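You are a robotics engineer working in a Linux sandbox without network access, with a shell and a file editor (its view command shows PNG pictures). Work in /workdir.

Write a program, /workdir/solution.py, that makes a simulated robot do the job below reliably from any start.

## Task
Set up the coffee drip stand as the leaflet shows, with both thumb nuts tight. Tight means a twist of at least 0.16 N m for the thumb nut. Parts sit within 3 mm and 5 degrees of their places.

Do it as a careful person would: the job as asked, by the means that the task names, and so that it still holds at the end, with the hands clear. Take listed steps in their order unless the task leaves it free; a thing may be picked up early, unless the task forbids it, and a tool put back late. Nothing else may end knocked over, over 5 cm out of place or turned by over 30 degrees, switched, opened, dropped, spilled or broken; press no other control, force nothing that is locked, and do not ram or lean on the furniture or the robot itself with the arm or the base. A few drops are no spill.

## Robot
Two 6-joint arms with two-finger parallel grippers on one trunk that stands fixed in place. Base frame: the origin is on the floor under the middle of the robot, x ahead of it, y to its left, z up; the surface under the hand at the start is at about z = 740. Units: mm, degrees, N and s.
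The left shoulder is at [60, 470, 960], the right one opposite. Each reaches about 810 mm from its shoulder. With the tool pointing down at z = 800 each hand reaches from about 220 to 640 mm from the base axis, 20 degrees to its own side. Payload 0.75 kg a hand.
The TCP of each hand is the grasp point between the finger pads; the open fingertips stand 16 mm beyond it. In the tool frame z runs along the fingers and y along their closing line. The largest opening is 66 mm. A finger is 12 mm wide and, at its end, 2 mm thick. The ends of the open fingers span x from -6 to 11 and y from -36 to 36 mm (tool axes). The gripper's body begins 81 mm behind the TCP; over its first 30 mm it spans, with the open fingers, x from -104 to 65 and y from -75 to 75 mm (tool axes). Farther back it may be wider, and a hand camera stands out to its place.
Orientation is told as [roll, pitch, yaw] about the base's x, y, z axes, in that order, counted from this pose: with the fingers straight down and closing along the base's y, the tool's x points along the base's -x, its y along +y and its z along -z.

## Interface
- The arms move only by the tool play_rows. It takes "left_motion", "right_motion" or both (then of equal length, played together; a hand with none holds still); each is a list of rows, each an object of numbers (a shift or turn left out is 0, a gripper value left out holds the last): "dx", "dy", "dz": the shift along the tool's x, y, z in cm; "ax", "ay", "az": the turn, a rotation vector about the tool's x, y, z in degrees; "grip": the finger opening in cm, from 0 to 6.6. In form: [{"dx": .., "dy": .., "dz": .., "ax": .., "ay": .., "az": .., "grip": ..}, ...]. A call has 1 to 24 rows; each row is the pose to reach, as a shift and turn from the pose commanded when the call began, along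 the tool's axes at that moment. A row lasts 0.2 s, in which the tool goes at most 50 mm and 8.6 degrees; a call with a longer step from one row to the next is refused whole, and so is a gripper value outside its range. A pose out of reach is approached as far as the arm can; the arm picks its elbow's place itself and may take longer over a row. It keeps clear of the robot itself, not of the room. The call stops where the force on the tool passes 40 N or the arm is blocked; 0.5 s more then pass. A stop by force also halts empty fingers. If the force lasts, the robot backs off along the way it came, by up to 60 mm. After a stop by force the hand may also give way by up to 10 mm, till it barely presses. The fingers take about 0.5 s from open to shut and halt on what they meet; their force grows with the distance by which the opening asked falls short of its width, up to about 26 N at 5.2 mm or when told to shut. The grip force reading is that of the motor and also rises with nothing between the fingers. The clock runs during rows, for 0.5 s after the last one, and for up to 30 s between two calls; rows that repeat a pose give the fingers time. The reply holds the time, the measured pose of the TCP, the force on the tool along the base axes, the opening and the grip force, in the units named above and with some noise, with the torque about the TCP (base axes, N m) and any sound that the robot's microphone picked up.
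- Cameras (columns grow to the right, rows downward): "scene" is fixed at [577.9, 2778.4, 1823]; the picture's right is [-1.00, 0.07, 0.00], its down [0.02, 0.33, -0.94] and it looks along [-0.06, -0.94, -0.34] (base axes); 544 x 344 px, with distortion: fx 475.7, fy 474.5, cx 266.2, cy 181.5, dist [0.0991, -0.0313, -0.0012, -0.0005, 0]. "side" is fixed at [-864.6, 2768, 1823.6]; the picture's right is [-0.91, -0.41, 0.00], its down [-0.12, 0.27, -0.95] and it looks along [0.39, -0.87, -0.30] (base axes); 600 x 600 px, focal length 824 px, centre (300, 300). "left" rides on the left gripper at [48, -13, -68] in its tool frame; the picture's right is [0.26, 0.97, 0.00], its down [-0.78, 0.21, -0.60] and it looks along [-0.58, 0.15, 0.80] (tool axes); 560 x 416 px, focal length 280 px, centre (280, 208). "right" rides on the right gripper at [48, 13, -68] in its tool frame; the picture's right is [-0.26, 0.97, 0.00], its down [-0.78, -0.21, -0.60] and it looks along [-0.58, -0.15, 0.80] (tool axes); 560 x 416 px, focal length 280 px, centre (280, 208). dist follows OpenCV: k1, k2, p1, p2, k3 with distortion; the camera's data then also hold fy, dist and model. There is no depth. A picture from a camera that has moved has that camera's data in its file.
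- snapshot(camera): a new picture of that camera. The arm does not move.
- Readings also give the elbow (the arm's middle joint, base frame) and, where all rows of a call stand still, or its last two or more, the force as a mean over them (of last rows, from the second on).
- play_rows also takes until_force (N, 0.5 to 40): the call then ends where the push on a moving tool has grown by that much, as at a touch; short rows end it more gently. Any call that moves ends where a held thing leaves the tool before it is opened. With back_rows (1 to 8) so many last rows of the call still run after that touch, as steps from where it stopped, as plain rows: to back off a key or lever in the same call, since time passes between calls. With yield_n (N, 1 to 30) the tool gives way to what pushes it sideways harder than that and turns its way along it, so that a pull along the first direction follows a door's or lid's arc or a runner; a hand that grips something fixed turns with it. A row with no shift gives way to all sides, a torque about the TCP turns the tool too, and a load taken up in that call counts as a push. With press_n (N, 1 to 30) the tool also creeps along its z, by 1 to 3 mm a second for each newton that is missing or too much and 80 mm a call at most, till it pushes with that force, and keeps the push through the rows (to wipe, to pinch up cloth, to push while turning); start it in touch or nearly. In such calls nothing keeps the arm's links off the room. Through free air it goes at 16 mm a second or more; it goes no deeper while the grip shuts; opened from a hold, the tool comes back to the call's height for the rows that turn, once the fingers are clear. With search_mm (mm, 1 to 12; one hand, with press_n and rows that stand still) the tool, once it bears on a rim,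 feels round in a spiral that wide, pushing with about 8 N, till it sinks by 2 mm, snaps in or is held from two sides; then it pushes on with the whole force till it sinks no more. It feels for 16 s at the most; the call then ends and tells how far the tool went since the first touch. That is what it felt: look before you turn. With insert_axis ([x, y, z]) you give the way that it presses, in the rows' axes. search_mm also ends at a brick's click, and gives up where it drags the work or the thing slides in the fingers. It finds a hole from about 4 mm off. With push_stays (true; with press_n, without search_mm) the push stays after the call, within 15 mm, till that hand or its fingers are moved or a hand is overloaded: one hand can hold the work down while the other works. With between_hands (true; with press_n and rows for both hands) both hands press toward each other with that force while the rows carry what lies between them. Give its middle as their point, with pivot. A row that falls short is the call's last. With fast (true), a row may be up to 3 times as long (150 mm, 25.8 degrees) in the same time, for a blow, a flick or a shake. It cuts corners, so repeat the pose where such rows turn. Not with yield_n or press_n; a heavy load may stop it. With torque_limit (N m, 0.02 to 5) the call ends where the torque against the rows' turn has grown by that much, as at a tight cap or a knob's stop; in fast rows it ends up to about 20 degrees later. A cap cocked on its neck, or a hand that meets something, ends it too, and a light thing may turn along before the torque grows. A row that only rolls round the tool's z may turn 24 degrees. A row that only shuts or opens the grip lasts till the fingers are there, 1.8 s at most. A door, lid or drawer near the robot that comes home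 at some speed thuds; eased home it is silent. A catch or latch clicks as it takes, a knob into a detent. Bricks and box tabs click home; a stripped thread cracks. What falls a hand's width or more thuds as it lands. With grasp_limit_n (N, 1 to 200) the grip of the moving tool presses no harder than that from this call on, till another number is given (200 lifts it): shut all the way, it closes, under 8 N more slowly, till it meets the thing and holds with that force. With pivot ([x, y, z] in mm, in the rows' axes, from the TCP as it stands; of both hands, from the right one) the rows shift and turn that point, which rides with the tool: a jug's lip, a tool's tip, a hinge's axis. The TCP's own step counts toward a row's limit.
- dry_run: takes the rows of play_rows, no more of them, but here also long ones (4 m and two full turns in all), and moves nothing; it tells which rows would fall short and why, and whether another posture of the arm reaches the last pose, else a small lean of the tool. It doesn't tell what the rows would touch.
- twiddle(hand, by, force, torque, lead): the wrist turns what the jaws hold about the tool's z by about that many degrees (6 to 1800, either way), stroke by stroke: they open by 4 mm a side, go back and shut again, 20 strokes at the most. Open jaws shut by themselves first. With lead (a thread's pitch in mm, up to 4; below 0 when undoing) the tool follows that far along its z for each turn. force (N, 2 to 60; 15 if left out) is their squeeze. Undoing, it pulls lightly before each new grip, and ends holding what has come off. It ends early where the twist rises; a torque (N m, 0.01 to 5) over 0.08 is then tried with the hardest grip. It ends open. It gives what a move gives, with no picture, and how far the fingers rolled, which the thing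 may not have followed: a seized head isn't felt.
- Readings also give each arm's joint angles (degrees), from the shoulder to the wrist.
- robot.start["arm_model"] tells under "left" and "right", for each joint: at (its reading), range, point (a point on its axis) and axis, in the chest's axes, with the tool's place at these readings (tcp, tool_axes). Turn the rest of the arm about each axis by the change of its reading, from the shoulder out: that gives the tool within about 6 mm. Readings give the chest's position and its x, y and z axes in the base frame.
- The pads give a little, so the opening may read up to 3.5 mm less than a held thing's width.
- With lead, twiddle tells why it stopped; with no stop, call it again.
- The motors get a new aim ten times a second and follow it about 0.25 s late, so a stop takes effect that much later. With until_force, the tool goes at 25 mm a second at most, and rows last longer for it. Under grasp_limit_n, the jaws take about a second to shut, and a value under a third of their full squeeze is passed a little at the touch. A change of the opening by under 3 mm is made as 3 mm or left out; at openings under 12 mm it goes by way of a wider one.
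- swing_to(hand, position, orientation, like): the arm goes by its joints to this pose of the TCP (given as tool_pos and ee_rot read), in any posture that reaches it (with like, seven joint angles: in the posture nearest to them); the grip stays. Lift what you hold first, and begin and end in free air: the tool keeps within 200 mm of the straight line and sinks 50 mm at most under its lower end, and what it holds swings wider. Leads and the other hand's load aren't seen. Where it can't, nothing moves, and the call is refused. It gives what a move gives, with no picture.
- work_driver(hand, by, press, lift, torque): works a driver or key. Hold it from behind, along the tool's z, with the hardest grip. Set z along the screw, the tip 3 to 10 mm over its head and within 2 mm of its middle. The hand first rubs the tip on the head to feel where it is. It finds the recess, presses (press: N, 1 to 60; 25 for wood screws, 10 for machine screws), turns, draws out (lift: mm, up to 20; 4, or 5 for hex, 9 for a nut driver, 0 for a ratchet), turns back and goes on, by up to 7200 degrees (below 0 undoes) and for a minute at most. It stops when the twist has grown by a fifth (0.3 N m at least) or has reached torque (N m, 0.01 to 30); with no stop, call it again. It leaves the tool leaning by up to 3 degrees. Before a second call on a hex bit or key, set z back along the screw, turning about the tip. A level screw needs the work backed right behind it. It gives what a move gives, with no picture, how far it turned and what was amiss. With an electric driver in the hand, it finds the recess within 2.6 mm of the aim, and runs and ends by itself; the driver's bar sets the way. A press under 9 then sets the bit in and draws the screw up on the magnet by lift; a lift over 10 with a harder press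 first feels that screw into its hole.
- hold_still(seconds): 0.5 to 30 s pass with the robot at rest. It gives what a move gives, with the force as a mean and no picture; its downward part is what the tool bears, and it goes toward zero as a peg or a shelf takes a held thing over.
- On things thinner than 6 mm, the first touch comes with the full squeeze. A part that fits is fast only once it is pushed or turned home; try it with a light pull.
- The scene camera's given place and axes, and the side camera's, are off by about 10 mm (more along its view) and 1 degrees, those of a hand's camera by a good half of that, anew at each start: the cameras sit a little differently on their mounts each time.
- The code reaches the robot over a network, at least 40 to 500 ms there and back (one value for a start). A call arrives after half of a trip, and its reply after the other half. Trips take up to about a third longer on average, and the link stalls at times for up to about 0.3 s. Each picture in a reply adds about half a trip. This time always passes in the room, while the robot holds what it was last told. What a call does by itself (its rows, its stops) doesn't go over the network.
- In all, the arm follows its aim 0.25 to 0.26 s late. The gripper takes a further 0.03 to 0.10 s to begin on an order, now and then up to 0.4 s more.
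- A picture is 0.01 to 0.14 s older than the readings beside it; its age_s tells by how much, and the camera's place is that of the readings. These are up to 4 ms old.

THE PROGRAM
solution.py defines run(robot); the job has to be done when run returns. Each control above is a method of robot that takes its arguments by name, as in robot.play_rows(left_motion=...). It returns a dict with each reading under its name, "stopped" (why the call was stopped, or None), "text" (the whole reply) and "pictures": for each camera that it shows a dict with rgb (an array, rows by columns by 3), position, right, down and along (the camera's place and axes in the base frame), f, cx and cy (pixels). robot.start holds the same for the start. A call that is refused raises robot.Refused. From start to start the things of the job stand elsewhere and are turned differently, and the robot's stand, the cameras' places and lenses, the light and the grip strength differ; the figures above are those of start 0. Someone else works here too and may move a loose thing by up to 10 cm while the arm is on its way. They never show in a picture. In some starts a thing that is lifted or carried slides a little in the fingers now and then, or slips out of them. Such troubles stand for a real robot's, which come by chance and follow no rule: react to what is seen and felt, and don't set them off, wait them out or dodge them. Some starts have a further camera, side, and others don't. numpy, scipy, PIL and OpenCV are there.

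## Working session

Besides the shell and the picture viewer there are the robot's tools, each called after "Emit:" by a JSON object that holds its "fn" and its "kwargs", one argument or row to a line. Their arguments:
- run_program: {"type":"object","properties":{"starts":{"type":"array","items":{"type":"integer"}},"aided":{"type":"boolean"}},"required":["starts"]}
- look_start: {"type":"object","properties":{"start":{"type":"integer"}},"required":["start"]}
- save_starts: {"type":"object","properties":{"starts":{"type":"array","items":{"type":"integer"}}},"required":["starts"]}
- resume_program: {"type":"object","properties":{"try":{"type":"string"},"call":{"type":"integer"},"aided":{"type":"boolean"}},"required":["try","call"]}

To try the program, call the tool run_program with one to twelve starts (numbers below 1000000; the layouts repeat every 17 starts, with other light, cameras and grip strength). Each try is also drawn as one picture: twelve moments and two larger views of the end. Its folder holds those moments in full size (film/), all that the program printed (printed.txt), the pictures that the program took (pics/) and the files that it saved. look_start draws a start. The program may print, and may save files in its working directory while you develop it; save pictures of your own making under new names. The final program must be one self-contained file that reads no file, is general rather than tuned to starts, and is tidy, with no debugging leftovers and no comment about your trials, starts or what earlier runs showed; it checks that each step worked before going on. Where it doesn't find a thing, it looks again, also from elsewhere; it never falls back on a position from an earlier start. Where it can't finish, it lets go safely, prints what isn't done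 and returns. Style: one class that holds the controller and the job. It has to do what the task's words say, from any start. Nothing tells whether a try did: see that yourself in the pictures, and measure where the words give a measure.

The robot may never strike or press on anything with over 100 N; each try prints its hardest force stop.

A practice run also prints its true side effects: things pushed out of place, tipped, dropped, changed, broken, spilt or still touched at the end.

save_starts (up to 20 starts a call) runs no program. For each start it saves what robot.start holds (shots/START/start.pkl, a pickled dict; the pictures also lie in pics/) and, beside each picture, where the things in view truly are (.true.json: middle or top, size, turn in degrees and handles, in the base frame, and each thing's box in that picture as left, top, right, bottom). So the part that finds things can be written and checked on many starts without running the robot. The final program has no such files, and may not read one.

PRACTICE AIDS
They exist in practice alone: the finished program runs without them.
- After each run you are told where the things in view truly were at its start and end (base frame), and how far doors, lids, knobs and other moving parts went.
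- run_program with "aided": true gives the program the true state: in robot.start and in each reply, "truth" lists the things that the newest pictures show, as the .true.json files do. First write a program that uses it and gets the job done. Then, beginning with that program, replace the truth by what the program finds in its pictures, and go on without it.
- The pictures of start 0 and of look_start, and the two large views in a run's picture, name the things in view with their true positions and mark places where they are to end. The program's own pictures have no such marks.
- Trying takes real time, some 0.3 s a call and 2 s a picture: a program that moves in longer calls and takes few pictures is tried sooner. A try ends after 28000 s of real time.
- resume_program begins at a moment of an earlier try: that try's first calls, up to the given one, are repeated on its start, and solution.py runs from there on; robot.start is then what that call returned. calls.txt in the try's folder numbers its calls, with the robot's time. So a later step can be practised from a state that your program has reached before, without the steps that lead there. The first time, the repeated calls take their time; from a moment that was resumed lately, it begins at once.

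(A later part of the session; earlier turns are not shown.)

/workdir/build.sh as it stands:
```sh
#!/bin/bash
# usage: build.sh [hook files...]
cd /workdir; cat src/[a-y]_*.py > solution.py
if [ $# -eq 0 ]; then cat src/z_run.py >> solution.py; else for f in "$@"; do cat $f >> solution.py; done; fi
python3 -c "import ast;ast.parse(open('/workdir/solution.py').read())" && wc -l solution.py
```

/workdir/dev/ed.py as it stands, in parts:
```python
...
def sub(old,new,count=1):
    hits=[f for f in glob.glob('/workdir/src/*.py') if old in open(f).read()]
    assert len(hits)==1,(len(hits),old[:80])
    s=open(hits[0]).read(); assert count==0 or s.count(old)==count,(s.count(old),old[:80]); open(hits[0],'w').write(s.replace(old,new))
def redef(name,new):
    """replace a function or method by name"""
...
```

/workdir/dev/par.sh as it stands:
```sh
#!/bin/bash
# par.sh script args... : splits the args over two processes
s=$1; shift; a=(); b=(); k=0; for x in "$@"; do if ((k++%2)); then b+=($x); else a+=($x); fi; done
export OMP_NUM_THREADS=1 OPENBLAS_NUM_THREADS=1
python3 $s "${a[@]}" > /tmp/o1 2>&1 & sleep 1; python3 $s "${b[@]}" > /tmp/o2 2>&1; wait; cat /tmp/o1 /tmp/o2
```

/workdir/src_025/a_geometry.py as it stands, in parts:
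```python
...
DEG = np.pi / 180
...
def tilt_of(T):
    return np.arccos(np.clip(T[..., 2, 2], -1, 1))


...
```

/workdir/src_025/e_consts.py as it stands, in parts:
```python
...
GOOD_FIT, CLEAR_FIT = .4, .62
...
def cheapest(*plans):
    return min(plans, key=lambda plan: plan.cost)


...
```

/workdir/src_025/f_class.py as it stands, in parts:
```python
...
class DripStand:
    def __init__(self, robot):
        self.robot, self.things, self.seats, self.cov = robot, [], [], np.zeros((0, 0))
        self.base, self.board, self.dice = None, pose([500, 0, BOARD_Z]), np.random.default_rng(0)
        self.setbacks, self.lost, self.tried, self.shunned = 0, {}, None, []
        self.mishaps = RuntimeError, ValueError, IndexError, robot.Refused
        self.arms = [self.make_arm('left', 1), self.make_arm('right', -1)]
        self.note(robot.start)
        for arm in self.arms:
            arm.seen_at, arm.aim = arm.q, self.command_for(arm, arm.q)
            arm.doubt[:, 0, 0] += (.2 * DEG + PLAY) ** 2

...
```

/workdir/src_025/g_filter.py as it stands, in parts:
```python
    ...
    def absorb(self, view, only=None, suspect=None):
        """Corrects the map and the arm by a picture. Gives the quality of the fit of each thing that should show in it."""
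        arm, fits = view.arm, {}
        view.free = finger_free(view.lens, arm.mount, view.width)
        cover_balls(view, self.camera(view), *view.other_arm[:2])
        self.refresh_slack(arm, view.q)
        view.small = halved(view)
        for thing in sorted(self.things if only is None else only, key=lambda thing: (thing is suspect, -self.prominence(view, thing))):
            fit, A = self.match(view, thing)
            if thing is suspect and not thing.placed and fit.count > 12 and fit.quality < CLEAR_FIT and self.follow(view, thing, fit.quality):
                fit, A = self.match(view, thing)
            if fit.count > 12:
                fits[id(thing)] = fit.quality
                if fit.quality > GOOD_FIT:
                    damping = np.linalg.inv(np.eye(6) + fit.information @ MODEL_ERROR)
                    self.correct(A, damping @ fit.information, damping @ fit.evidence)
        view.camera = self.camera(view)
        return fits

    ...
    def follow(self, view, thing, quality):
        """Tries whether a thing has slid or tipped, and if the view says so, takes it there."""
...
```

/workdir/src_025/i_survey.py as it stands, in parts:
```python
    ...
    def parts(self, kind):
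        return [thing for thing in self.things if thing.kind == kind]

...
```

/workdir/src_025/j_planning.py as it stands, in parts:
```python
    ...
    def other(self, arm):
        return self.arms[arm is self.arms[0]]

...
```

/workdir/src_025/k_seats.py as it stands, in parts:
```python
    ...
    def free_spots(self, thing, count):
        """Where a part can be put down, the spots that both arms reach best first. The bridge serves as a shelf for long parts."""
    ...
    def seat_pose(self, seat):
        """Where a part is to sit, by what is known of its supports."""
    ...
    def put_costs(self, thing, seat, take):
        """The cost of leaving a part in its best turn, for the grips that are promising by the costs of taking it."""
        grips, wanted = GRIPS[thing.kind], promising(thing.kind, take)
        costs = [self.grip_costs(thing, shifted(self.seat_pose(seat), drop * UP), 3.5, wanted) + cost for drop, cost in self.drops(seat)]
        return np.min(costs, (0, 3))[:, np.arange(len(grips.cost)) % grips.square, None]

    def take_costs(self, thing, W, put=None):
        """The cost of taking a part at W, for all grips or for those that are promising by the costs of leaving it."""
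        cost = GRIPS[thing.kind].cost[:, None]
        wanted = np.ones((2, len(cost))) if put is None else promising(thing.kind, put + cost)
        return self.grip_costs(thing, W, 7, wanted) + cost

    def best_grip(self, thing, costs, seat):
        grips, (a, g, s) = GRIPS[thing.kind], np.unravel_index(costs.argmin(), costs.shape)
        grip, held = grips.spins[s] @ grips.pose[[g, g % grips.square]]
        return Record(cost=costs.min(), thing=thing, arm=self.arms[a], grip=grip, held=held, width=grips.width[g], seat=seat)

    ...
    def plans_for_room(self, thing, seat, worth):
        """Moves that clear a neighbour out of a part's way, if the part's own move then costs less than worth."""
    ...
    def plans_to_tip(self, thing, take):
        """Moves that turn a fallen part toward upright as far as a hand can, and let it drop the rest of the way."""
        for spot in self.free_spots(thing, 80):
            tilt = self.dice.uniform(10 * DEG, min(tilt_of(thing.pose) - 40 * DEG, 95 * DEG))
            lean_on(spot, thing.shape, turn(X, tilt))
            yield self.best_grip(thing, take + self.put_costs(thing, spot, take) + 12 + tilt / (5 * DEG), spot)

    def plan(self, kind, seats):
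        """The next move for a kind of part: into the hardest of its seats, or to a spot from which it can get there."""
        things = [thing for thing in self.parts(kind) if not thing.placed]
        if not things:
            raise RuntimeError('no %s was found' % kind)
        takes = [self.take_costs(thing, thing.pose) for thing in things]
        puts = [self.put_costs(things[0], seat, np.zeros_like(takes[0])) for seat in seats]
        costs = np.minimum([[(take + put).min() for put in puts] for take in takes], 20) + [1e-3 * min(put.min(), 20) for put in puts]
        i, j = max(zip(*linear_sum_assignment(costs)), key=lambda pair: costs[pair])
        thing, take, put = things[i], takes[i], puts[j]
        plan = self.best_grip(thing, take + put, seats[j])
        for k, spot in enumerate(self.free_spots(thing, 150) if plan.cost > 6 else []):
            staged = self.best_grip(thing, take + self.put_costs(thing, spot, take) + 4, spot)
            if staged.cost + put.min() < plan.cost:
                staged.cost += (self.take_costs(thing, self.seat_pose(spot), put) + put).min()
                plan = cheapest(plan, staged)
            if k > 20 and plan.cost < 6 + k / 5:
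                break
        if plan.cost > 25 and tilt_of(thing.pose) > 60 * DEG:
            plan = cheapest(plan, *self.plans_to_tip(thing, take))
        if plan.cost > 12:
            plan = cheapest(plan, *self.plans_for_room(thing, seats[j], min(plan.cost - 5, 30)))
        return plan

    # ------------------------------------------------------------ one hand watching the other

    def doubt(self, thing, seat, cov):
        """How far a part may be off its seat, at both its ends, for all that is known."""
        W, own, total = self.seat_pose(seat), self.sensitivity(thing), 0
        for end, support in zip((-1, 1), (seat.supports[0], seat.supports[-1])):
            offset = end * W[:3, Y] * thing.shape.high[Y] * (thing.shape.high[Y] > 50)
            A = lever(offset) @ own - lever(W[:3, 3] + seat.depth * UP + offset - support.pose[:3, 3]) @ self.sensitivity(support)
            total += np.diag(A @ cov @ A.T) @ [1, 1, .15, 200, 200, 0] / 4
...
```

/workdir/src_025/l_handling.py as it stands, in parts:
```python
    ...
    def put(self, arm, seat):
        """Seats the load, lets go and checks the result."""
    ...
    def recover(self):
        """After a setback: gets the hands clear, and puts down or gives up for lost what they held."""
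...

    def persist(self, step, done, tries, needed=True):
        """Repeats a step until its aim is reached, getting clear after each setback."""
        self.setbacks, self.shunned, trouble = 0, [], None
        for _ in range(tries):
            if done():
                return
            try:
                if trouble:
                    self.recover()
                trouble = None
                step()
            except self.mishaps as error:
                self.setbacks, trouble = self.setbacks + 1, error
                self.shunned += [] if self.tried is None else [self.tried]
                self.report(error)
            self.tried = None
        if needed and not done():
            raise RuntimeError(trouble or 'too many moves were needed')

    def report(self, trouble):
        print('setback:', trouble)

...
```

```bash
cd /workdir && cat > /tmp/e.py <<'EOF'
exec(open('dev/ed.py').read())
redef('persist', '''
    def persist(self, step, done, tries, needed=True):
        """Repeats a step until its aim is reached, getting clear after each setback."""
        self.setbacks, self.shunned = 0, []
        for _ in range(tries):
            try:
                if self.trouble:
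                    self.recover()
                self.trouble = None
                if done():
                    return
                step()
            except self.mishaps as error:
                self.setbacks, self.trouble = self.setbacks + 1, error
                self.shunned += [] if self.tried is None else [self.tried]
                self.report(error)
            self.tried = None
        if needed and not done():
            raise RuntimeError(self.trouble or 'too many moves were needed')
''')
sub("self.setbacks, self.lost, self.tried, self.shunned = 0, {}, None, []", "self.setbacks, self.trouble, self.lost, self.tried, self.shunned = 0, None, {}, None, []")
redef('plan', '''
    def plan(self, kind, seats):
        """The next move for a kind of part, toward the hardest of its seats that a move is found for."""
        things = [thing for thing in self.parts(kind) if not thing.placed]
        if not things:
            raise RuntimeError('no %s was found' % kind)
        takes = [self.take_costs(thing, thing.pose) for thing in things]
        puts = [self.put_costs(things[0], seat, np.zeros_like(takes[0])) for seat in seats]
        costs = np.minimum([[(take + put).min() for put in puts] for take in takes], 20) + [1e-3 * min(put.min(), 20) for put in puts]
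        plans = []
        for i, j in sorted(zip(*linear_sum_assignment(costs)), key=lambda pair: -costs[pair]):
            plans.append(self.plan_toward(things[i], seats[j], takes[i], puts[j]))
            if np.isfinite(plans[-1].cost):
                break
        return cheapest(*plans)

    def plan_toward(self, thing, seat, take, put):
        """The best move for a part: into its seat, to a spot from which it can get there, or of a neighbour out of its way."""
        plan = self.best_grip(thing, take + put, seat)
        for k, spot in enumerate(self.free_spots(thing, 150) if plan.cost > 6 else []):
            staged = self.best_grip(thing, take + self.put_costs(thing, spot, take) + 4, spot)
            if staged.cost + put.min() < plan.cost:
                staged.cost += (self.take_costs(thing, self.seat_pose(spot), put) + put).min()
                plan = cheapest(plan, staged)
            if k > 20 and plan.cost < 6 + k / 5:
                break
        if plan.cost > 25 and tilt_of(thing.pose) > 60 * DEG:
            plan = cheapest(plan, *self.plans_to_tip(thing, take))
        if plan.cost > 12:
            plan = cheapest(plan, *self.plans_for_room(thing, seat, min(plan.cost - 5, 30)))
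        return plan
''')
sub('''            if thing is suspect and not thing.placed and fit.count > 12 and fit.quality < CLEAR_FIT and self.follow(view, thing, fit.quality):
''','''            doubted = thing is suspect and not thing.placed and fit.count > 12 and fit.quality < CLEAR_FIT
            too_faint = thing.kind == 'nut' and thing.holder is self.other(arm)
            if doubted and not too_faint and self.follow(view, thing, fit.quality):
''')
EOF
python3 /tmp/e.py && ./build.sh && cat src/a_geometry.py src/b_shapes.py
```

```text
1977 solution.py
"""Sets up the coffee drip stand with two arms, guided by the hand cameras.

The parts' shapes are matched to the edges in the pictures. One Kalman filter keeps the poses of all
parts together with the errors of both arms. Grips are planned against that map, and every step is
checked by sight and by the arm's readings. Lengths are in mm, angles in radians.
"""
from types import SimpleNamespace as Record

import cv2
import numpy as np
from scipy.optimize import linear_sum_assignment
from scipy.spatial.transform import Rotation

DEG = np.pi / 180
X, Y, Z = range(3)
UP = np.array([0., 0., 1.])


# ---------------------------------------------------------------- rigid motions

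def norm(v):
    return np.linalg.norm(v, axis=-1)


def unit(v):
    return v / (norm(v)[..., None] + 1e-12)


def ramp(value, low, high):
    return np.clip((value - low) / (high - low), 0, 1)


def turn(axis, angle):
    """Rotation matrices about a coordinate axis."""
    R = np.zeros(np.shape(angle) + (3, 3))
    i, j = (axis + 1) % 3, (axis + 2) % 3
    R[..., axis, axis] = 1
    R[..., i, i] = R[..., j, j] = np.cos(angle)
    R[..., j, i] = np.sin(angle)
    R[..., i, j] = -np.sin(angle)
    return R


def pose(p=(0, 0, 0), R=np.eye(3)):
    T = np.zeros(np.broadcast_shapes(np.shape(p)[:-1], np.shape(R)[:-2]) + (4, 4))
    T[..., :3, :3], T[..., :3, 3], T[..., 3, 3] = R, p, 1
    return T


def spin(angle):
    return pose(R=turn(Z, angle))


def inv(T):
    R = np.swapaxes(T[..., :3, :3], -1, -2)
    return pose(-(R @ T[..., :3, 3:])[..., 0], R)


def carry(T, points):
    return points @ np.swapaxes(T[..., :3, :3], -1, -2) + (T[:3, 3] if T.ndim == 2 else T[..., None, :3, 3])


def shifted(T, shift):
    return pose(T[..., :3, 3] + shift, T[..., :3, :3])


def nudge(T, twist):
    """Shifts a pose and turns it about its own origin, both along the outer axes."""
    return pose(T[:3, 3] + twist[..., :3], Rotation.from_rotvec(twist[..., 3:]).as_matrix() @ T[:3, :3])


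def delta(A, B):
    """The twist that nudges B to A."""
    return np.r_[A[:3, 3] - B[:3, 3], Rotation.from_matrix(A[:3, :3] @ B[:3, :3].T).as_rotvec()]


def lever(offset):
    """Maps a twist to the same motion told about a point that lies offset farther."""
    A = np.eye(6)
    A[:3, 3:] = np.cross(np.eye(3), offset).T
    return A


def axes_of(T):
    return np.kron(np.eye(2), T[:3, :3])


def spread(shift, angle):
    """Standard deviations of a twist, from mm and degrees."""
    return np.r_[np.ones(3) * shift, np.ones(3) * angle * DEG]


def tilt_of(T):
    return np.arccos(np.clip(T[..., 2, 2], -1, 1))


def levelled(T):
    """The pose set upright by the shortest turn."""
    return nudge(T, np.r_[0, 0, 0, unit(np.cross(T[:3, Z], UP)) * tilt_of(T)])


# ---------------------------------------------------------------- the arms

UPPER_ARM, FOREARM, HAND = np.array([59.55, 0, 300]), 300., 199.8
DOWN = np.diag([-1., 1, -1])
JOINT_LOW = np.array([-170, -100, 20.3, -150, 11.3, -165]) * DEG
JOINT_HIGH = np.array([170, 69.7, 139, 150, 124.7, 165]) * DEG


def shoulder(side):
    return np.array([60, 470 * side, 960.])


def chain(side, q):
    """Tool pose, joint axes and points on them. side is +1 for the left arm and -1 for the right."""
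    q = np.moveaxis(q, -1, 0)
    R1 = turn(Z, -side * q[0])
    R2 = R1 @ turn(Y, q[1])
    R3 = R2 @ turn(Y, q[2])
    R4 = R3 @ turn(Z, -side * q[3])
    R5 = R4 @ turn(Y, q[4])
    elbow = shoulder(side) + R2 @ UPPER_ARM
    wrist = elbow + FOREARM * R3[..., Z]
    tool = pose(wrist + HAND * R5[..., Z], R5 @ turn(Z, -side * q[5]))
    axes = [-side * R1[..., Z], R1[..., Y], R1[..., Y], -side * R3[..., Z], R4[..., Y], -side * R5[..., Z]]
    points = np.broadcast_arrays(shoulder(side), shoulder(side), elbow, wrist, wrist, wrist)
    return tool, np.stack(axes, -2), np.stack(points, -2)


def forward(side, q):
    return chain(side, q)[0]


def jacobian(side, q):
    tool, axes, points = chain(side, q)
    return np.c_[np.cross(axes, tool[:3, 3] - points), axes].T


def backward(side, T):
    """Joint angles with the elbow up. For a pose out of reach the arm points to it, a little straighter than it can be."""
    x, y, z = np.moveaxis(T[..., :3, 3] - HAND * T[..., :3, Z] - shoulder(side), -1, 0)
    upper, crank = norm(UPPER_ARM), np.arctan2(UPPER_ARM[X], UPPER_ARM[Z])
    bend = np.arccos(np.clip((x * x + y * y + z * z - upper ** 2 - FOREARM ** 2) / (2 * upper * FOREARM), -1, np.cos(5 * DEG)))
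    heading = np.arctan2(y, x)
    lean = np.arctan2(np.hypot(x, y), z) - np.arctan2(FOREARM * np.sin(bend), upper + FOREARM * np.cos(bend)) - crank
    M = turn(Y, -lean - bend - crank) @ turn(Z, -heading) @ T[..., :3, :3]
    return np.stack([-side * heading, lean, bend + crank, -side * np.arctan2(M[..., 1, 2], M[..., 0, 2]),
                     tilt_of(M), -side * np.arctan2(M[..., 2, 1], -M[..., 2, 0])], -1)


def sagging(side, q):
    """Rough torque of the arm's own weight on each joint, N m."""
    tool, axes, points = chain(side, q)
    elbow, wrist = points[..., 2, :], points[..., 3, :]
    masses = [((shoulder(side) + elbow) / 2, .8, 2), ((elbow + wrist) / 2, .8, 3), (wrist + 90 * tool[..., :3, Z], .9, 6)]
    return sum((np.cross(at[..., None, :] - points, -.00981 * kg * UP) * axes).sum(-1) * (np.arange(6) < joints)
               for at, kg, joints in masses)


def read_tool(reply, name):
    return pose(reply[name + '_tool_pos'], Rotation.from_euler('xyz', reply[name + '_ee_rot'], True).as_matrix() @ DOWN)


def read_joints(reply, name, side):
    """The joint readings, sharpened with the finer reading of the tool's place."""
    q = np.delete(reply[name + '_joint angles'], 2) * DEG
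    noise = spread(.1, .04)
    J = jacobian(side, q) / noise[:, None]
    miss = delta(read_tool(reply, name), forward(side, q)) / noise
    return q + np.linalg.solve(J.T @ J + np.eye(6) / (.05 * DEG) ** 2, J.T @ miss)


# ---------------------------------------------------------------- shapes

GROUND, WOOD, BLACK, STEEL, TEAL, DEEP, BRASS, RED, GREY, BROWN, SHADE, SLOT, SHINY, BORE, SLATE, SOOT = range(16)
# Each stuff's brightness, red over green and green over blue, and then how much these vary.
COLOURS, SHADINGS = np.hsplit(np.array([
    [.84, .05, .12, .14, .02, .04], [.67, .18, .28, .13, .05, .07], [.26, .06, .12, .10, .05, .07],
    [.56, .04, .07, .27, .04, .05], [.44, -.10, .18, .12, .08, .05], [.17, -.70, .03, .08, .30, .05],
    [.60, .24, .70, .22, .07, .30], [.43, .75, .40, .12, .20, .25], [.53, .05, .13, .12, .03, .05],
    [.31, .38, .52, .07, .07, .12], [.35, .25, .45, .10, .05, .12], [.18, .10, .20, .09, .20, .30],
    [.72, .06, .14, .20, .03, .05], [.36, .08, .10, .11, .04, .05], [.37, .05, .09, .10, .05, .07],
    [.18, .12, .21, .09, .07, .14]]), 2)
# The upright faces of a box are darker than its top.
FLANKS = np.array([{WOOD: SHADE, SLATE: SOOT}.get(stuff, stuff) for stuff in range(len(COLOURS))])


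def block(x, y, low, high, stuff=SLATE, at=(0, 0)):
    return [(at[0] - x, at[0] + x, at[1] - y, at[1] + y, low, high, stuff)]


def walls(x, y, thick, low, high, stuff, at=(0, 0)):
    half = thick / 2
    return [b for s in (-1, 1) for b in block(half, y, low, high, stuff, (at[0] + s * (x - half), at[1]))
            + block(x - thick, half, low, high, stuff, (at[0], at[1] + s * (y - half)))]


def make_shape(blocks=(), lathes=(), holes=()):
    """A body made of boxes and of profiles (radius, height, stuff) turned about upright axes."""
    blocks = np.array(blocks, float).reshape(-1, 7)
    cones = np.array([(x, y, *a[:2], *b) for x, y, line in lathes for a, b in zip(line, line[1:])], float).reshape(-1, 7)
    points, tangents = [], []
    for box in blocks:
        for k in range(3):
            i, j = (k + 1) % 3, (k + 2) % 3
            count = int((box[2 * k + 1] - box[2 * k]) / 3)
            for u in box[2 * i:2 * i + 2]:
                for v in box[2 * j:2 * j + 2]:
                    edge = np.empty((count, 3))
                    edge[:, k] = np.linspace(*box[2 * k:2 * k + 2], 2 * count + 1)[1::2]
                    edge[:, i], edge[:, j] = u, v
                    points.append(edge)
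                    tangents.append(np.tile(np.eye(3)[k], (count, 1)))
    for x, y, line in lathes:
        for r, z, *_ in line:
            if r > 0:
                ring = turn(Z, np.linspace(0, 2 * np.pi, int(max(16, 2.5 * r)), endpoint=False))
                points.append([x, y, z] + r * ring[..., X])
                tangents.append(ring[..., Y])
    points = np.concatenate(points)
    low, high = points.min(0), points.max(0)
    middle = (low + high) / 2
    sway = np.array([1, 1, len(blocks) > 0]) / norm(np.cross(np.eye(3)[:, None], points - middle)).max(1)
    return Record(blocks=blocks, lathes=lathes, cones=cones, holes=holes, points=points, tangents=np.concatenate(tangents),
                  low=low, high=high, middle=middle, radius=norm(points - middle).max() + 1, sway=sway)


def turned(*line):
    return make_shape(lathes=[(0, 0, line)])


CUP_Y, POST_Y = 52.1, 130.2
BRIDGE_HOLES = [(0, 0, 6)] + [(0, s * y, r) for s in (-1, 1) for y, r in ((CUP_Y, 20.6), (POST_Y, 3.7))]
SHAPES = dict(
    base=make_shape(block(59.2, 149.2, 0, 18, WOOD) + walls(49.5, 102.7, 3.45, 18, 23, SLATE)
                    + walls(12.9, 12.9, 4.3, 18, 41.2, SLATE, (0, -POST_Y)) + walls(12.9, 12.9, 4.3, 18, 41.2, SLATE, (0, POST_Y))),
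    pan=make_shape(block(42.3, 95.5, 0, 4) + walls(44.9, 98.1, 2.6, 0, 17.6, SLATE)),
    grid=make_shape(block(40.7, 93.8, 12.8, 14.2, STEEL) + block(15.3, 2.4, 14.2, 35.6, GREY)
                    + [b for k in range(1, 8) for x in (-19, 19) for y in (-12 * k, 12 * k)
                       for b in block(14.6, 1.8, 14.2, 14.25, SLOT, (x, y))]
                    + [b for x in (-35.2, 35.2) for y in (-87.5, 87.5) for b in block(1.5, 1.5, 0, 12.8, STEEL, (x, y))],
                    [(0, y, [(28.8, 14.2), (28.8, 17, SHINY), (26.2, 17, SHINY), (26.2, 14.2, SHINY)]) for y in (-CUP_Y, CUP_Y)]),
    beaker=turned((0, 0), (23.1, 0, TEAL), (28.8, 75, TEAL), (26, 75, TEAL), (20, 4, DEEP), (0, 4, DEEP)),
    post=make_shape(block(7.6, 7.6, 0, 130), [(0, 0, [(2.9, 130), (2.9, 153.7, STEEL), (0, 153.7, STEEL)])]),
    holder=make_shape(walls(13.4, 13.4, 4.6, 0, 19.6, GREY)),
    bridge=make_shape(block(29, 148.2, .2, 11.8, WOOD), holes=BRIDGE_HOLES,
                      lathes=[(x, y, [(r, .2), (r, 11.8, SHADE if r > 10 else SLOT)]) for x, y, r in BRIDGE_HOLES]),
    nut=turned((0, 7), (3.35, 7, SLOT), (3.35, 0, SLOT), (7.3, 0, BRASS), (7.3, 5.8, BRASS), (13.65, 5.8, BRASS), (13.65, 14.9, BRASS),
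               (3.35, 14.9, BRASS), (3.35, 7, SLOT)),
    cup=turned((0, 0), (18.8, 0, SHINY), (18.8, 15.9, SHINY), (28, 15.9, SHINY), (28, 57.9, SHINY), (26, 57.9, STEEL),
               (26, 18.5, BORE), (0, 18.5, STEEL)),
    disc=turned((0, 0), (24, 0, STEEL), (24, 2.2, STEEL), (3, 2.2, STEEL), (3, 22.7, STEEL), (6.9, 22.7, RED),
                (6.9, 37.5, RED), (0, 37.5, RED)),
    lid=turned((0, 0), (24, 0, BLACK), (24, 6, BLACK), (29.1, 6, BLACK), (29.1, 7.4, BLACK), (22.2, 11.3, BLACK),
               (9, 11.3, BLACK), (9, 24, WOOD), (7.4, 25.7, WOOD), (0, 25.7, WOOD)),
    brush=turned((0, 0), (5, 0, BRASS), (5, 30.8, BRASS), (8.9, 30.8, BROWN), (8.9, 74.5, BROWN), (6.1, 77.9, BROWN), (0, 77.9, BROWN)),
    stand=turned((11.9, 0), (11.9, 21, GREY), (6.2, 21, GREY), (6.2, 0, GREY)))
# What some parts stand in at the start, and the shapes of both together.
HOLDERS = dict(post='holder', brush='stand')
IN_HOLDER = {kind: make_shape([*SHAPES[kind].blocks, *SHAPES[holder].blocks], [*SHAPES[kind].lathes, *SHAPES[holder].lathes])
             for kind, holder in HOLDERS.items()}


def outline(shape, eye):
    """Points and tangents of all edges, with the silhouettes of the turned parts as seen from eye."""
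    points, tangents = [shape.points], [shape.tangents]
    for x, y, r0, z0, r1, z1, _ in shape.cones:
        count = int(abs(z1 - z0) / 2)
        if count:
            radius = r0 + (r1 - r0) * (eye[Z] - z0) / (z1 - z0)
            half = np.arccos(np.clip(radius / (np.hypot(eye[X] - x, eye[Y] - y) + 1e-9), -1, 1))
            for out in turn(Z, np.arctan2(eye[Y] - y, eye[X] - x) + np.array([-half, half]))[..., X]:
                a, b = [x, y, z0] + r0 * out, [x, y, z1] + r1 * out
                points.append(np.linspace(a, b, 2 * count + 1)[1::2])
                tangents.append(np.tile(unit(b - a), (count, 1)))
    return np.concatenate(points), np.concatenate(tangents)


def cast(shape, eye, rays):
    """How far each ray goes before it meets the shape, and the stuff that it meets."""
    ranges, stuffs, tops = [], [], shape.blocks[:, 6].astype(int)
    dx, dy, dz = rays.T[:, :, None]
    with np.errstate(all='ignore'):
        near, far = -np.inf, np.inf
        for k, d in enumerate((dx, dy, dz)):
            a, b = (shape.blocks[:, 2 * k] - eye[k]) / d, (shape.blocks[:, 2 * k + 1] - eye[k]) / d
            near, far = np.maximum(near, np.minimum(a, b)), np.minimum(far, np.maximum(a, b))
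        hit = (near < far) & (near > 0)
        for x, y, r in shape.holes:
            hit &= np.hypot(eye[X] + near * dx - x, eye[Y] + near * dy - y) > r
        ranges.append(np.where(hit, near, np.inf))
        stuffs.append(np.where(near == b, tops, FLANKS[tops]))
        x, y, r0, z0, r1, z1, stuff = shape.cones.T
        flat, x, y = z0 == z1, eye[X] - x, eye[Y] - y
        slope = (r1 - r0) / np.where(flat, 1, z1 - z0)
        r = r0 + slope * (eye[Z] - z0)
        a, b = dx * dx + dy * dy - (slope * dz) ** 2, x * dx + y * dy - r * slope * dz
        root = np.sqrt(b * b - a * (x * x + y * y - r * r))
        for sign in (-1, 1):
            t = np.where(flat, (z0 - eye[Z]) / dz, (sign * root - b) / a)
            z, out = eye[Z] + t * dz, np.hypot(x + t * dx, y + t * dy)
            hit = np.where(flat, (out - r0) * (out - r1) <= 0, (z - z0) * (z - z1) <= 0) & (t > 0)
            ranges.append(np.where(hit, t, np.inf))
            stuffs.append(np.broadcast_to(stuff.astype(int), hit.shape))
    ranges = np.concatenate(ranges, 1)
    return ranges.min(1), np.concatenate(stuffs, 1)[np.arange(len(rays)), ranges.argmin(1)]


def trace(bodies, eye, rays):
    """Range, stuff and number of the body that each ray meets first. bodies are pairs of shape and pose."""
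    far, stuff, who = np.full(len(rays), np.inf), np.full(len(rays), GROUND), np.full(len(rays), -1)
    for k, (shape, T) in enumerate(bodies):
        middle = carry(T, shape.middle) - eye
        i = np.flatnonzero(middle @ middle - (rays @ middle) ** 2 < shape.radius ** 2)
        if len(i):
            t, met = cast(shape, carry(inv(T), eye), rays[i] @ T[:3, :3])
            first = t < far[i]
            far[i[first]], stuff[i[first]], who[i[first]] = t[first], met[first], k
    return far, stuff, who


def distance(shape, points):
    """Distance of points in the shape's own frame from it; below zero inside its boxes."""
    gap = np.full(len(points), np.inf)
    for box in shape.blocks[shape.blocks[:, 6] != SLOT]:
        out = np.maximum(box[0:6:2] - points, points - box[1:6:2])
        gap = np.minimum(gap, norm(np.maximum(out, 0)) + np.minimum(out.max(1), 0))
    for x, y, r in shape.holes:
        gap = np.maximum(gap, r - np.hypot(points[:, X] - x, points[:, Y] - y))
    for x, y, r0, z0, r1, z1, _ in shape.cones:
        r, z = np.hypot(points[:, X] - x, points[:, Y] - y) - r0, points[:, Z] - z0
        along = np.clip((r * (r1 - r0) + z * (z1 - z0)) / ((r1 - r0) ** 2 + (z1 - z0) ** 2), 0, 1)
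        gap = np.minimum(gap, np.hypot(r - along * (r1 - r0), z - along * (z1 - z0)))
    return gap
```

```bash
cd /workdir && cat src/c_pictures.py src/d_finding.py
```

```text
# ---------------------------------------------------------------- pictures

DRAWS = np.r_[np.zeros((1, 6)), 1.2 * np.random.default_rng(0).standard_normal((2500, 6))]


def develop(rgb):
    """A picture balanced on its bright ground: sharp, as brightness and two hues both sharp and soft, and its fine pattern."""
    image = cv2.GaussianBlur(np.float32(rgb), (0, 0), .6)
    pixels = image[::4, ::4].reshape(-1, 3)
    bright = pixels[pixels.sum(1) >= np.percentile(pixels.sum(1), 75)]
    image *= np.float32([.96, .93, .86] / np.maximum(np.median(bright, 0), 1))
    tones = np.dstack([image.mean(2), -np.diff(np.log(image + .05))])
    soft = cv2.GaussianBlur(tones, (0, 0), 1.3)
    pattern = np.float32(ramp(cv2.blur(np.abs(tones - soft)[..., 0], (7, 7)), .015, .035))
    return Record(image=image, tones=tones, soft=soft, pattern=pattern, free=np.ones_like(pattern))


def halved(view):
    """The view at half the size, for things so near that their shapes' small faults would show."""
    small = {name: cv2.resize(getattr(view, name), None, fx=.5, fy=.5, interpolation=cv2.INTER_AREA) for name in ('image', 'tones', 'free')}
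    lens = Record(focal=view.lens.focal / 2, centre=view.lens.centre / 2 - .25)
    return Record(lens=lens, soft=cv2.GaussianBlur(small['tones'], (0, 0), 1.3), **small)


def project(lens, camera, points):
    """Pixels and depths of points."""
    seen = carry(inv(camera), points)
    return lens.focal * seen[..., :2] / np.maximum(seen[..., 2:], 1) + lens.centre, seen[..., 2]


def rays_of(lens, camera, pixels):
    return unit(np.c_[(pixels - lens.centre) / lens.focal, np.ones(len(pixels))]) @ camera[:3, :3].T


def sample(image, pixels, border=cv2.BORDER_REPLICATE):
    pixels = np.float32(pixels)
    return cv2.remap(image, pixels[..., 0], pixels[..., 1], cv2.INTER_LINEAR, borderMode=border)


def uncovered(view, pixels):
    return sample(view.free, pixels.reshape(-1, *pixels.shape[-2:]), cv2.BORDER_CONSTANT).reshape(pixels.shape[:-1]) > .99


def showing(view, camera, T, edges):
    return uncovered(view, project(view.lens, camera, carry(T, edges.points))[0])


def contrast(stuffs):
    """Which change of tone tells two stuffs apart, and how clearly."""
    expected = COLOURS[stuffs[:, 1]] - COLOURS[stuffs[:, 0]]
    telling = expected / (SHADINGS[stuffs] ** 2).sum(1)
    return telling, (telling * expected).sum(1)


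def agreement(steps, stuffs):
    """How far steps in tone go the way that is expected between two stuffs; 1 for the full step."""
    telling, clearness = contrast(stuffs)
    return ((steps * telling).sum(-1) + 8 * np.abs(steps[..., 0]) / (1 + clearness ** 2)) / (1 + clearness)


def edge_offsets(view, pixels, normals, stuffs, reach):
    """Seeks along each normal for the step between two stuffs. Gives its offset and its strength."""
    steps = np.arange(-np.ceil(reach) - 2, np.ceil(reach) + 2.1, .5)
    line = pixels + normals * steps[:, None, None]
    image, tones = sample(view.image, line), sample(view.tones, line)
    slope = norm(image[3:] - image[:-3]) / 1.5
    gate = ramp(agreement(tones[5:] - tones[:-5], stuffs), .04, .25)
    steps, before, peak, after = steps[1:-4, None] + .75, slope[:-2], slope[1:-1], slope[2:]
    merit = ((peak >= before) & (peak > after)) * gate * np.minimum(peak, .25) * np.exp(-.85 * (steps / reach) ** 2)
    best = merit.argmax(0), np.arange(len(pixels))
    before, peak, after = before[best], peak[best], after[best]
    offsets = steps[best[0], 0] + np.clip(.25 * (before - after) / np.minimum(before - 2 * peak + after, -1e-6), -.5, .5)
    return offsets, (merit[best] > 0) * gate[best] * ramp(peak, .015, .12)


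def visible_edges(view, camera, bodies, k):
    """The edge points of body k that show in a view, with their normals in the picture and the stuffs beside them."""
    shape, T = bodies[k]
    eye = camera[:3, 3]
    points, tangents = outline(shape, carry(inv(T), eye))
    spots = carry(T, points)
    pixels, depth = project(view.lens, camera, spots)
    keep = (depth > 15) & uncovered(view, pixels)
    if keep.sum() < 6:
        return Record(points=[])
    points, spots, pixels = points[keep], spots[keep], pixels[keep]
    along = project(view.lens, camera, spots + tangents[keep] @ T[:3, :3].T)[0] - pixels
    normals = unit(along)[:, ::-1] * [1, -1]
    rays = rays_of(view.lens, camera, np.concatenate([pixels + step * normals for step in (-1, 1, 0, -3, 3)]))
    far, stuffs, who = (a.reshape(5, -1) for a in trace(bodies, eye, rays))
    narrow_crease = (FLANKS[stuffs[0]] == FLANKS[stuffs[1]]) & (stuffs[:2] != stuffs[3:]).any(0)
    keep = (stuffs[0] != stuffs[1]) & ~narrow_crease & (who[:2] == k).any(0) & (far[2] > norm(spots - eye) - 1.5)
    stuffs = stuffs[:2, keep].T
    return Record(points=points[keep], normals=normals[keep], stuffs=stuffs, outward=((who[0] == k) * 1. - (who[1] == k))[keep],
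                  weights=np.minimum(1, .8 * norm(along[keep])) * ramp(contrast(stuffs)[1], -.8, 3.5))


def edge_slopes(lens, camera, T, edges):
    """How the edges move in the picture with a twist of their body, and with a likely swelling of its outline."""
    spots = carry(T, edges.points)
    pixels, depth = project(lens, camera, spots)
    depth = np.maximum(depth, 15)
    pull = np.c_[edges.normals * lens.focal, ((lens.centre - pixels) * edges.normals).sum(1)] / depth[:, None] @ camera[:3, :3].T
    return np.c_[pull, np.cross(spots - T[:3, 3], pull), edges.outward * np.hypot(.2, .25 * lens.focal / depth)]


def measure_edges(view, camera, T, edges, reach):
    """Offsets of the edges in the picture, their weights and their slopes."""
    pixels = project(view.lens, camera, carry(T, edges.points))[0]
    offsets, weights = edge_offsets(view, pixels, edges.normals, edges.stuffs, reach)
    return offsets, weights * edges.weights * uncovered(view, pixels), edge_slopes(view.lens, camera, T, edges)


def weigh(slopes, weights, offsets):
    """Information and evidence on a twist whatever the swelling, and the swelling's slopes for a given twist."""
    H, g = slopes.T @ (slopes * weights[:, None]), slopes.T @ (weights * offsets)
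    share = np.r_[H[6, :6], g[6]] / (H[6, 6] + 1)
    return H[:6, :6] - np.outer(H[6, :6], share[:6]), g[:6] - H[6, :6] * share[6], share


def edge_support(view, camera, poses, edges):
    """How well the picture bears the edges out, for many poses of their body at once."""
    take = slice(None, None, 1 + len(edges.points) // 150)
    pixels = project(view.lens, camera, carry(poses, edges.points[take]))[0]
    step = sample(view.soft, pixels + 1.5 * edges.normals[take]) - sample(view.soft, pixels - 1.5 * edges.normals[take])
    rarity = 1 / (.1 + ((edges.normals[take] @ edges.normals[take].T) ** 2).mean(1))
    support = np.clip(agreement(step, edges.stuffs[take]), -.3, .5) * uncovered(view, pixels)
    return support @ (edges.weights[take] * rarity) * take.step


def robust(errors, scale):
    return 1 / (1 + (errors / scale) ** 2) ** 2


def root_of(cov):
    values, vectors = np.linalg.eigh(cov)
    return vectors * np.sqrt(np.maximum(values, 0))


def align(looks, bodies, k, cov):
    """Fits body k to its edges. looks are pairs of view and camera pose; cov tells how far off the body may be."""
    seen = [(view, camera, visible_edges(view, camera, bodies, k)) for view, camera in looks]
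    seen = [look for look in seen if len(look[2].points) > 5]
    return fit_edges(seen, bodies[k][1], cov) if seen else Record(pose=bodies[k][1], count=0, quality=0)


def fit_edges(seen, start, cov):
    """A random search that narrows down, then robust least squares. The quality is the share of edges found."""
    twist, root = np.zeros(6), root_of(cov)

    def measure(reach):
        return [np.concatenate(part) for part in
                zip(*(measure_edges(view, camera, nudge(start, twist), edges, reach) for view, camera, edges in seen))]

    doubt, guesses, scale = np.percentile(norm(measure(1)[2][:, :6] @ root), 80), np.zeros((1, 6)), 1.
    while doubt * scale > 1.5:
        draws = DRAWS[:max(30, int(min(300 * doubt, len(DRAWS)) / len(guesses)))]
        guesses = (guesses[:, None] + scale * draws).reshape(-1, 6)
        support = sum(edge_support(view, camera, nudge(start, guesses @ root.T), edges) for view, camera, edges in seen)
        guesses = guesses[np.argsort(.008 * support.max() * (guesses ** 2).sum(1) - support)[:20]]
        twist, scale = root @ guesses[0], .45 * scale
    swelling = 0
    for reach in (3.5, 2.5, 1.5, 1.5):
        offsets, weights, slopes = measure(reach)
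        offsets += slopes[:, :6] @ twist
        for scale in (reach, reach / 2, max(reach / 4, .5)):
            information, evidence, share = weigh(slopes, weights * robust(offsets - slopes @ np.r_[twist, swelling], scale), offsets)
            twist = np.linalg.solve(np.eye(6) + cov @ information, cov @ evidence)
            swelling = share[6] - share[:6] @ twist
    expected = np.concatenate([edges.weights * showing(view, camera, nudge(start, twist), edges) for view, camera, edges in seen])
    found = np.minimum(3 * weights, expected) * robust(offsets - slopes @ np.r_[twist, swelling], 1.3)
    facing = (np.concatenate([edges.normals for *_, edges in seen]) @ turn(Z, np.arange(6) * 30 * DEG)[:, :2, X].T) ** 4
    overall = found.sum() / (expected.sum() + 3)
    return Record(pose=nudge(start, twist), information=information, evidence=evidence, count=expected.sum(),
                  quality=(overall + ((found @ facing + overall) / (expected @ facing + 1)).min()) / 2)


# ---------------------------------------------------------------- the gripper

OPEN, TIP = 66., 16.


def finger_section(back):
    """Extent of a finger at some distance behind its tip: x from and to, y from and to beyond half the opening."""
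    flare = np.maximum(back - 42, 0)
    return -2.2 - .364 * back, 7.6 + .201 * back, .101 * back, 2.1 + .439 * back + 1.4 * np.minimum(flare, 12)


def finger_edges(width):
    """Straight edges of both fingers as the hand camera sees them, as points and tangents."""
    back = np.linspace(2, 40, 26)
    (_, x1, _, y1), (x0, _, y0, _) = finger_section(back), finger_section(1.5 * back)
    lines = [np.c_[x1, y1, TIP - back][::-1], np.c_[np.linspace(6, -.7, 8), np.zeros(8), np.full(8, TIP)],
             np.c_[x0, y0, TIP - 1.5 * back]]
    points = np.concatenate(lines) + [0, width / 2, 0]
    tangents = np.concatenate([np.tile(unit(line[-1] - line[0]), (len(line), 1)) for line in lines])
    return np.r_[points, points * [1, -1, 1]], np.r_[tangents, tangents * [-1, 1, -1]]


def fit_mount(views, mount):
    """Corrects the camera's place on the hand by the outlines of the fingers. Gives it with the fit's quality."""
    seen = []
    for view in views:
        points, tangents = finger_edges(view.width)
        along = project(view.lens, mount, points + tangents)[0] - project(view.lens, mount, points)[0]
        seen.append((view, mount, Record(points=points, normals=unit(along)[:, ::-1] * [1, -1], weights=np.ones(len(points)),
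                                         outward=0, stuffs=np.tile([GROUND, BLACK], (len(points), 1)))))
    fit = max((fit_edges(seen, pose(shift), np.diag(spread(6, .35) ** 2)) for shift in 6 * DRAWS[:5, :3]), key=lambda fit: fit.quality)
    return inv(fit.pose) @ mount, fit.quality


def finger_free(lens, mount, width):
    """Where the picture is not covered by the fingers."""
    free = np.zeros(lens.size, np.uint8)
    free[3:-3, 3:-3] = 1
    outer, inner = np.array([0, 40, 50, 56, 66]), np.array([90, 0])
    (_, x1, _, y1), (x0, _, y0, _) = finger_section(outer), finger_section(inner)
    rim = np.r_[np.c_[x1, y1 + [0, 0, 2, 6, 30], TIP - outer], [[-10, 80, -70]], np.c_[x0, y0, TIP - inner], [[7.6, 0, TIP]]]
    for s in (-1, 1):
        corners = np.int32(project(lens, mount, (rim + [0, width / 2, 0]) * [1, s, 1])[0].round())
        cv2.fillPoly(free, [corners], 0)
    return np.float32(cv2.erode(free, np.ones((7, 7), np.uint8)))


def cover_balls(view, camera, centres, radii):
    """Takes what some balls hide out of a view."""
    for pixel, depth, radius in zip(*project(view.lens, camera, centres), radii):
        if depth > radius + 10 and norm(pixel) < 2000:
            cv2.circle(view.free, tuple(map(int, pixel)), int(view.lens.focal * (1.1 * radius + 1.5) / depth + 2), 0, -1)


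# ---------------------------------------------------------------- finding parts by colour

BOARD_Z = 748.
BOARD, COUNTER_EDGE = np.array([[-190, -430], [130, 430]]), -215
CELL = 2.
# The tilts at which parts come to rest.
RESTS = dict(beaker=(85.7, 180), cup=(90, 180), disc=(115.8, 180), lid=(139.9, 180), nut=(42.4, 90, 180), brush=(90,), post=(90,))


def make_guise(colour, heights, extent, key=None):
    """How a part may show: its tell-tale colour, the heights and half the extent of that, and how far up the part's axis it lies."""
    return Record(colour=colour, heights=heights, extent=extent, key=key or np.mean(heights))


# Each kind as it shows standing, and fallen over.
GUISES = dict(
    base=[make_guise('warm', [18], (59, 149))], bridge=[make_guise('warm', [18], (29, 148), 10)],
    pan=[make_guise('dark', [9], (45, 98))], grid=[make_guise('steel', [14], (41, 94))], nut=[make_guise('brass', [12], 13, 9)],
    beaker=[make_guise('teal', [65], 26), make_guise('teal', [40], 28, 45)],
    cup=[make_guise('steel', [35, 55], 26), make_guise('steel', [40], 26, 35)],
    disc=[make_guise('red', [33], 8), make_guise('red', [9], 8, 30)],
    lid=[make_guise('dark', [9], 28), make_guise('dark', [20], 25, 5)],
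    post=[make_guise('dark', [40, 80, 120], 8), make_guise('dark', [10], (8, 65), 65)],
    brush=[make_guise('brown', [45, 70], 9), make_guise('brown', [11], (9, 24), 54)])


def colour_cue(tones, name, pattern=0):
    """How much each pixel looks like a named colour, from 0 to 1."""
    light, redness, yellowness = np.moveaxis(tones, -1, 0)
    warmth = redness + yellowness / 2
    return dict(warm=ramp(warmth, .15, .23) * ramp(light, .15, .3), brass=ramp(yellowness, .28, .52) * ramp(redness, .55, .45),
                teal=ramp(redness, -.02, -.22), red=ramp(redness, .4, .55), brown=ramp(warmth, .32, .5) * ramp(light, .55, .45),
                dark=ramp(light, .58, .44) * ramp(np.abs(redness), .27, .18),
                steel=np.maximum(ramp(light, .75, .55), pattern) * ramp(warmth, .25, .19))[name]


def lattice(columns, rows):
    return np.indices((columns, rows)).T.reshape(-1, 2)


def mosaic(views, cues, weights, region, height):
    """The mean of the cues over all views, laid onto a level plane."""
    size = tuple(np.int32((region[1] - region[0]) / CELL))
    total = 0
    for view, cue, weight in zip(views, cues, weights):
        K = np.c_[np.eye(3, 2) * view.lens.focal, [*view.lens.centre, 1]]
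        H = K @ inv(view.camera)[:3] @ [[CELL, 0, region[0][X]], [0, CELL, region[0][Y]], [0, 0, height], [0, 0, 1]]
        total = total + cv2.warpPerspective(np.float32(np.dstack([cue * weight, weight])), H, size, flags=cv2.WARP_INVERSE_MAP | cv2.INTER_LINEAR)
    return total[..., 0] / (total[..., 1] + .05)


def unexplained(view, bodies, colour):
    """How much each pixel counts in the search for a colour: not where known bodies have it, and little if seen aslant."""
    size = np.array(view.free.shape[::-1])
    rays = rays_of(view.lens, view.camera, 4 * lattice(*size // 4) + 1.5)
    tones = COLOURS[trace(bodies, view.camera[:3, 3], rays)[1]].reshape(-1, size[X] // 4, 3)
    known = cv2.dilate(np.uint8(colour_cue(tones, colour) > .1), np.ones((3, 3), np.uint8))
    return view.free * cv2.resize((1 - known) * ramp(-rays[:, Z], .4, 1).reshape(known.shape) ** 2, tuple(size))


def colour_seeds(guise, views, weights, base, region, level, count):
    """The likeliest places for a part in some guise, leaving out the leaflet: score, point and turn. The region is told from base."""
    heights, extent = guise.heights, guise.extent
    cues = [colour_cue(view.soft, guise.colour, view.pattern) for view in views]
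    plan = np.mean([mosaic(views, cues, weights, base + region, level + height) for height in heights], 0)
    reach = int((norm(np.ravel(extent)) + 12) / CELL)
    cells = CELL * (np.indices((2 * reach + 1,) * 2).T - reach)
    yaws, scores = np.arange(-90, 90, 5 if np.ndim(extent) else 180) * DEG, []
    for yaw in yaws:
        beyond = (np.abs(cells @ turn(Z, yaw)[:2, :2]) - extent).max(2) if np.ndim(extent) else norm(cells) - extent
        inside, around = beyond < 0, (beyond > 3) & (beyond < 12)
        scores.append(cv2.filter2D(plan, -1, inside / inside.sum() - .8 * around / around.sum(), borderType=cv2.BORDER_CONSTANT))
    best, seeds = np.max(scores, 0), []
    x, y = (region[0] + CELL * np.indices(best.shape[::-1]).T).transpose(2, 0, 1)
    best[(x > 158) & (np.abs(y) < x + 130) | (x < COUNTER_EDGE)] = -1
    for _ in range(count):
        row, column = np.unravel_index(best.argmax(), best.shape)
        point = np.r_[base + [x[row, column], y[row, column]], level + np.mean(heights)]
        seeds.append((best[row, column], point, yaws[np.argmax([score[row, column] for score in scores])]))
        cv2.circle(best, (int(column), int(row)), int((np.min(extent) + 10) / CELL), -1, -1)
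    return seeds


def guesses(shape, key, tilt, point, yaw, floor):
    """Poses of a part that rests on a floor, tilted to any side, with the height key of its axis over a point."""
    towards = turn(Z, np.arange(0, 360, 30 if tilt % 180 else 360) * DEG)
    R = turn(Z, yaw) @ towards @ turn(X, tilt * DEG) @ (np.swapaxes(towards, 1, 2) if tilt < 30 else np.eye(3))
    T = pose(point - key * R[..., Z], R)
    return shifted(T, np.outer(floor - carry(T, shape.points)[..., Z].min(1), UP))


def tumbled(shape, T):
    """A part turned about its middle into many attitudes."""
    R = [turn(Z, heading * DEG) @ turn(X, tilt * DEG) for tilt in (30, 60, 90, 120) for heading in range(tilt, tilt + 360, 60)]
    return pose(carry(T, shape.middle), np.array(R)) @ pose(-shape.middle)


def colour_patch(view, bodies, middle, radius):
    """Rays of a view round a place, with the odds on each for every stuff against what the known bodies would show."""
    centre, depth = project(view.lens, view.camera, middle)
    pixels = centre + view.lens.focal * radius / max(depth, radius) * (lattice(49, 49) / 24 - 1)
    free, tones = uncovered(view, pixels), sample(view.tones, pixels[None])[0]
    rays = rays_of(view.lens, view.camera, pixels[free])
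    far, stuff, _ = trace(bodies, view.camera[:3, 3], rays)
    likely = -3.5 * np.log(1 + (((tones[free, None] - COLOURS) / SHADINGS) ** 2).sum(-1) / 4) - np.log(SHADINGS.prod(1))
    likely[:, STEEL] += 4 * sample(view.pattern, pixels[None])[0, free]
    return Record(eye=view.camera[:3, 3], rays=rays, far=far, odds=np.tanh((likely - likely[np.arange(len(rays)), stuff, None]) / 3))


def backing(patches, shape, T):
    """How far the colours bear out a pose: the sum of the odds over all rays that would meet the part, and their mean."""
    odds = []
    for patch in patches:
        far, stuff, _ = trace([(shape, T)], patch.eye, patch.rays)
        odds.extend(patch.odds[far < patch.far, stuff[far < patch.far]])
    return sum(odds), sum(odds) / (len(odds) + 5)


def swaying(shape, T, size):
    """Turns six even draws into a twist that moves a part's outline by about so many mm."""
    return lever(-T[:3, :3] @ shape.middle) @ axes_of(T) * np.r_[np.full(3, size), np.minimum(size * shape.sway, 25 * DEG)]


def climb(patches, shape, T):
    """Moves a pose, free in all directions, to where the colours bear it out best."""
    for size, draws in zip((14, 11, 8, 6, 4, 3), DRAWS[:288].reshape(6, -1, 6)):
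        twists = draws @ swaying(shape, T, size / 1.2).T
        T = nudge(T, twists[np.argsort([backing(patches, shape, moved)[0] for moved in nudge(T, twists)])[-7:]].mean(0))
    return T


def beyond_board(point):
    """How far a point, told from the stand's base, lies outside the board's edges."""
    return (np.abs(point[..., :2] - BOARD.mean(0)) - (BOARD[1] - BOARD.mean(0))).max(-1)
```

```bash
cd /workdir && head -20 dev/lib.py | cut -c1-200; bash dev/par.sh dev/t6.py 23 19 40 28; ./build.sh; python3 -m pyflakes solution.py 2>&1 | head; tail -5 solution.py; grep -n "open(\|truth\|pickle\|print(" solution.py
```

```text
import pickle,time,glob,sys,json,os
for f in sorted(glob.glob('/workdir/src/[a-y]_*.py')): SRC=globals().get('SRC','')+open(f).read()
open('/tmp/main_.py','w').write(SRC); exec(compile(SRC,'/tmp/main_.py','exec'))
from PIL import Image
np.set_printoptions(precision=2,suppress=True,linewidth=200)
def sheet(ims,cols,name='a',scale=1):
    H,W=ims[0].shape[:2]; rows=(len(ims)+cols-1)//cols; S=np.zeros((H*rows,W*cols,3),np.uint8)
    for k,im in enumerate(ims): S[k//cols*H:k//cols*H+H,k%cols*W:k%cols*W+W]=im
    Image.fromarray(cv2.resize(S,None,fx=scale,fy=scale,interpolation=cv2.INTER_AREA) if scale!=1 else S).save(f'/workdir/v/{name}.png')
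def shown(image): return np.uint8(255*np.clip(image/1.1,0,1)**.7)
KIND={'drip pan':'pan','drip grid':'grid','stand bridge':'bridge','coffee brush':'brush','coffee beaker':'beaker','filter cup':'cup','press disc':'disc','filter lid':'lid','stand post':'post','thumb n
BASES={**{s:(510,-35) for s in range(17)},0:(460,15),3:(460,15),1:(560,15),12:(560,15),16:(560,15),2:(560,-35),4:(510,-85),6:(610,-35),11:(510,-135)}
def layout(s):
    T={}
    for f in glob.glob(f'/workdir/shots/{s%17}/pics/000_*.true.json'):
        L=json.load(open(f)); L=L.get('things',L) if isinstance(L,dict) else L
        for t in L:
            if t['name'] in KIND: T[(KIND[t['name']],tuple(t['centre']))]=t
    return [dict(t,kind=k) for (k,c),t in sorted(T.items())]
def nominal(side): return pose([47.4,-12.3*side,-67.8],Rotation.from_euler('ZXZ',[-90-14.83*side,36.64,180],True).as_matrix())
23 29s panL12/15~> panR2/38 gridR8/45~ beakL11/0> beakR7/52 beakL1/45 postL5/22> postL1/38 postR1/30 discR18/0> bridR14/52 nutL4/8> nutL1/30 nutR0/22 [r120/38] [l90/45] cupR2/52 cupR1/38 discR6/52 discR5/38 lidL3/45 lidR2/38 brusR6/60
40 24s panL12/15~> panR2/38 gridR7/45~ beakL9/0> beakR5/52 beakL1/45 postL5/22> postL1/38 postR1/30 discR20/0> bridR16/45 nutL4/8> nutL1/30 nutR0/22 [r120/38] [l90/45] cupR2/52 cupR1/38 discR6/52 discR5/38 lidL3/45 lidR2/38 brusR5/60
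19 12s panL5/8> panR0/15 gridR1/30 beakL3/52 beakL1/30 postL5/8> postR1/22 postL0/22 bridR2/38 nutR3/45 nutL1/22 [l105/30] [r120/22] cupR1/45 cupR0/22 discR4/45 discR4/30 lidL2/38 lidR2/22 brusR3/38
28 17s aside nut 1 panL5/15> panR0/0 gridR4/22~ beakL1/45 beakR1/38 postL4/8> postL1/38 postR0/8 bridR0/8 nutR1/30 nutR0/8 [r150/0] [r90/38] cupR0/-15 cupR0/15 discR2/-22 discR0/15 lidL3/45 lidR0/8 brusR0/8
1977 solution.py
python3.13: No module named pyflakes
        self.let_go()


def run(robot):
    DripStand(robot).assemble()
1907:        print('setback:', trouble)
1972:            print('Not done: %s. The reason: %s.' % (', '.join(left), error))
```

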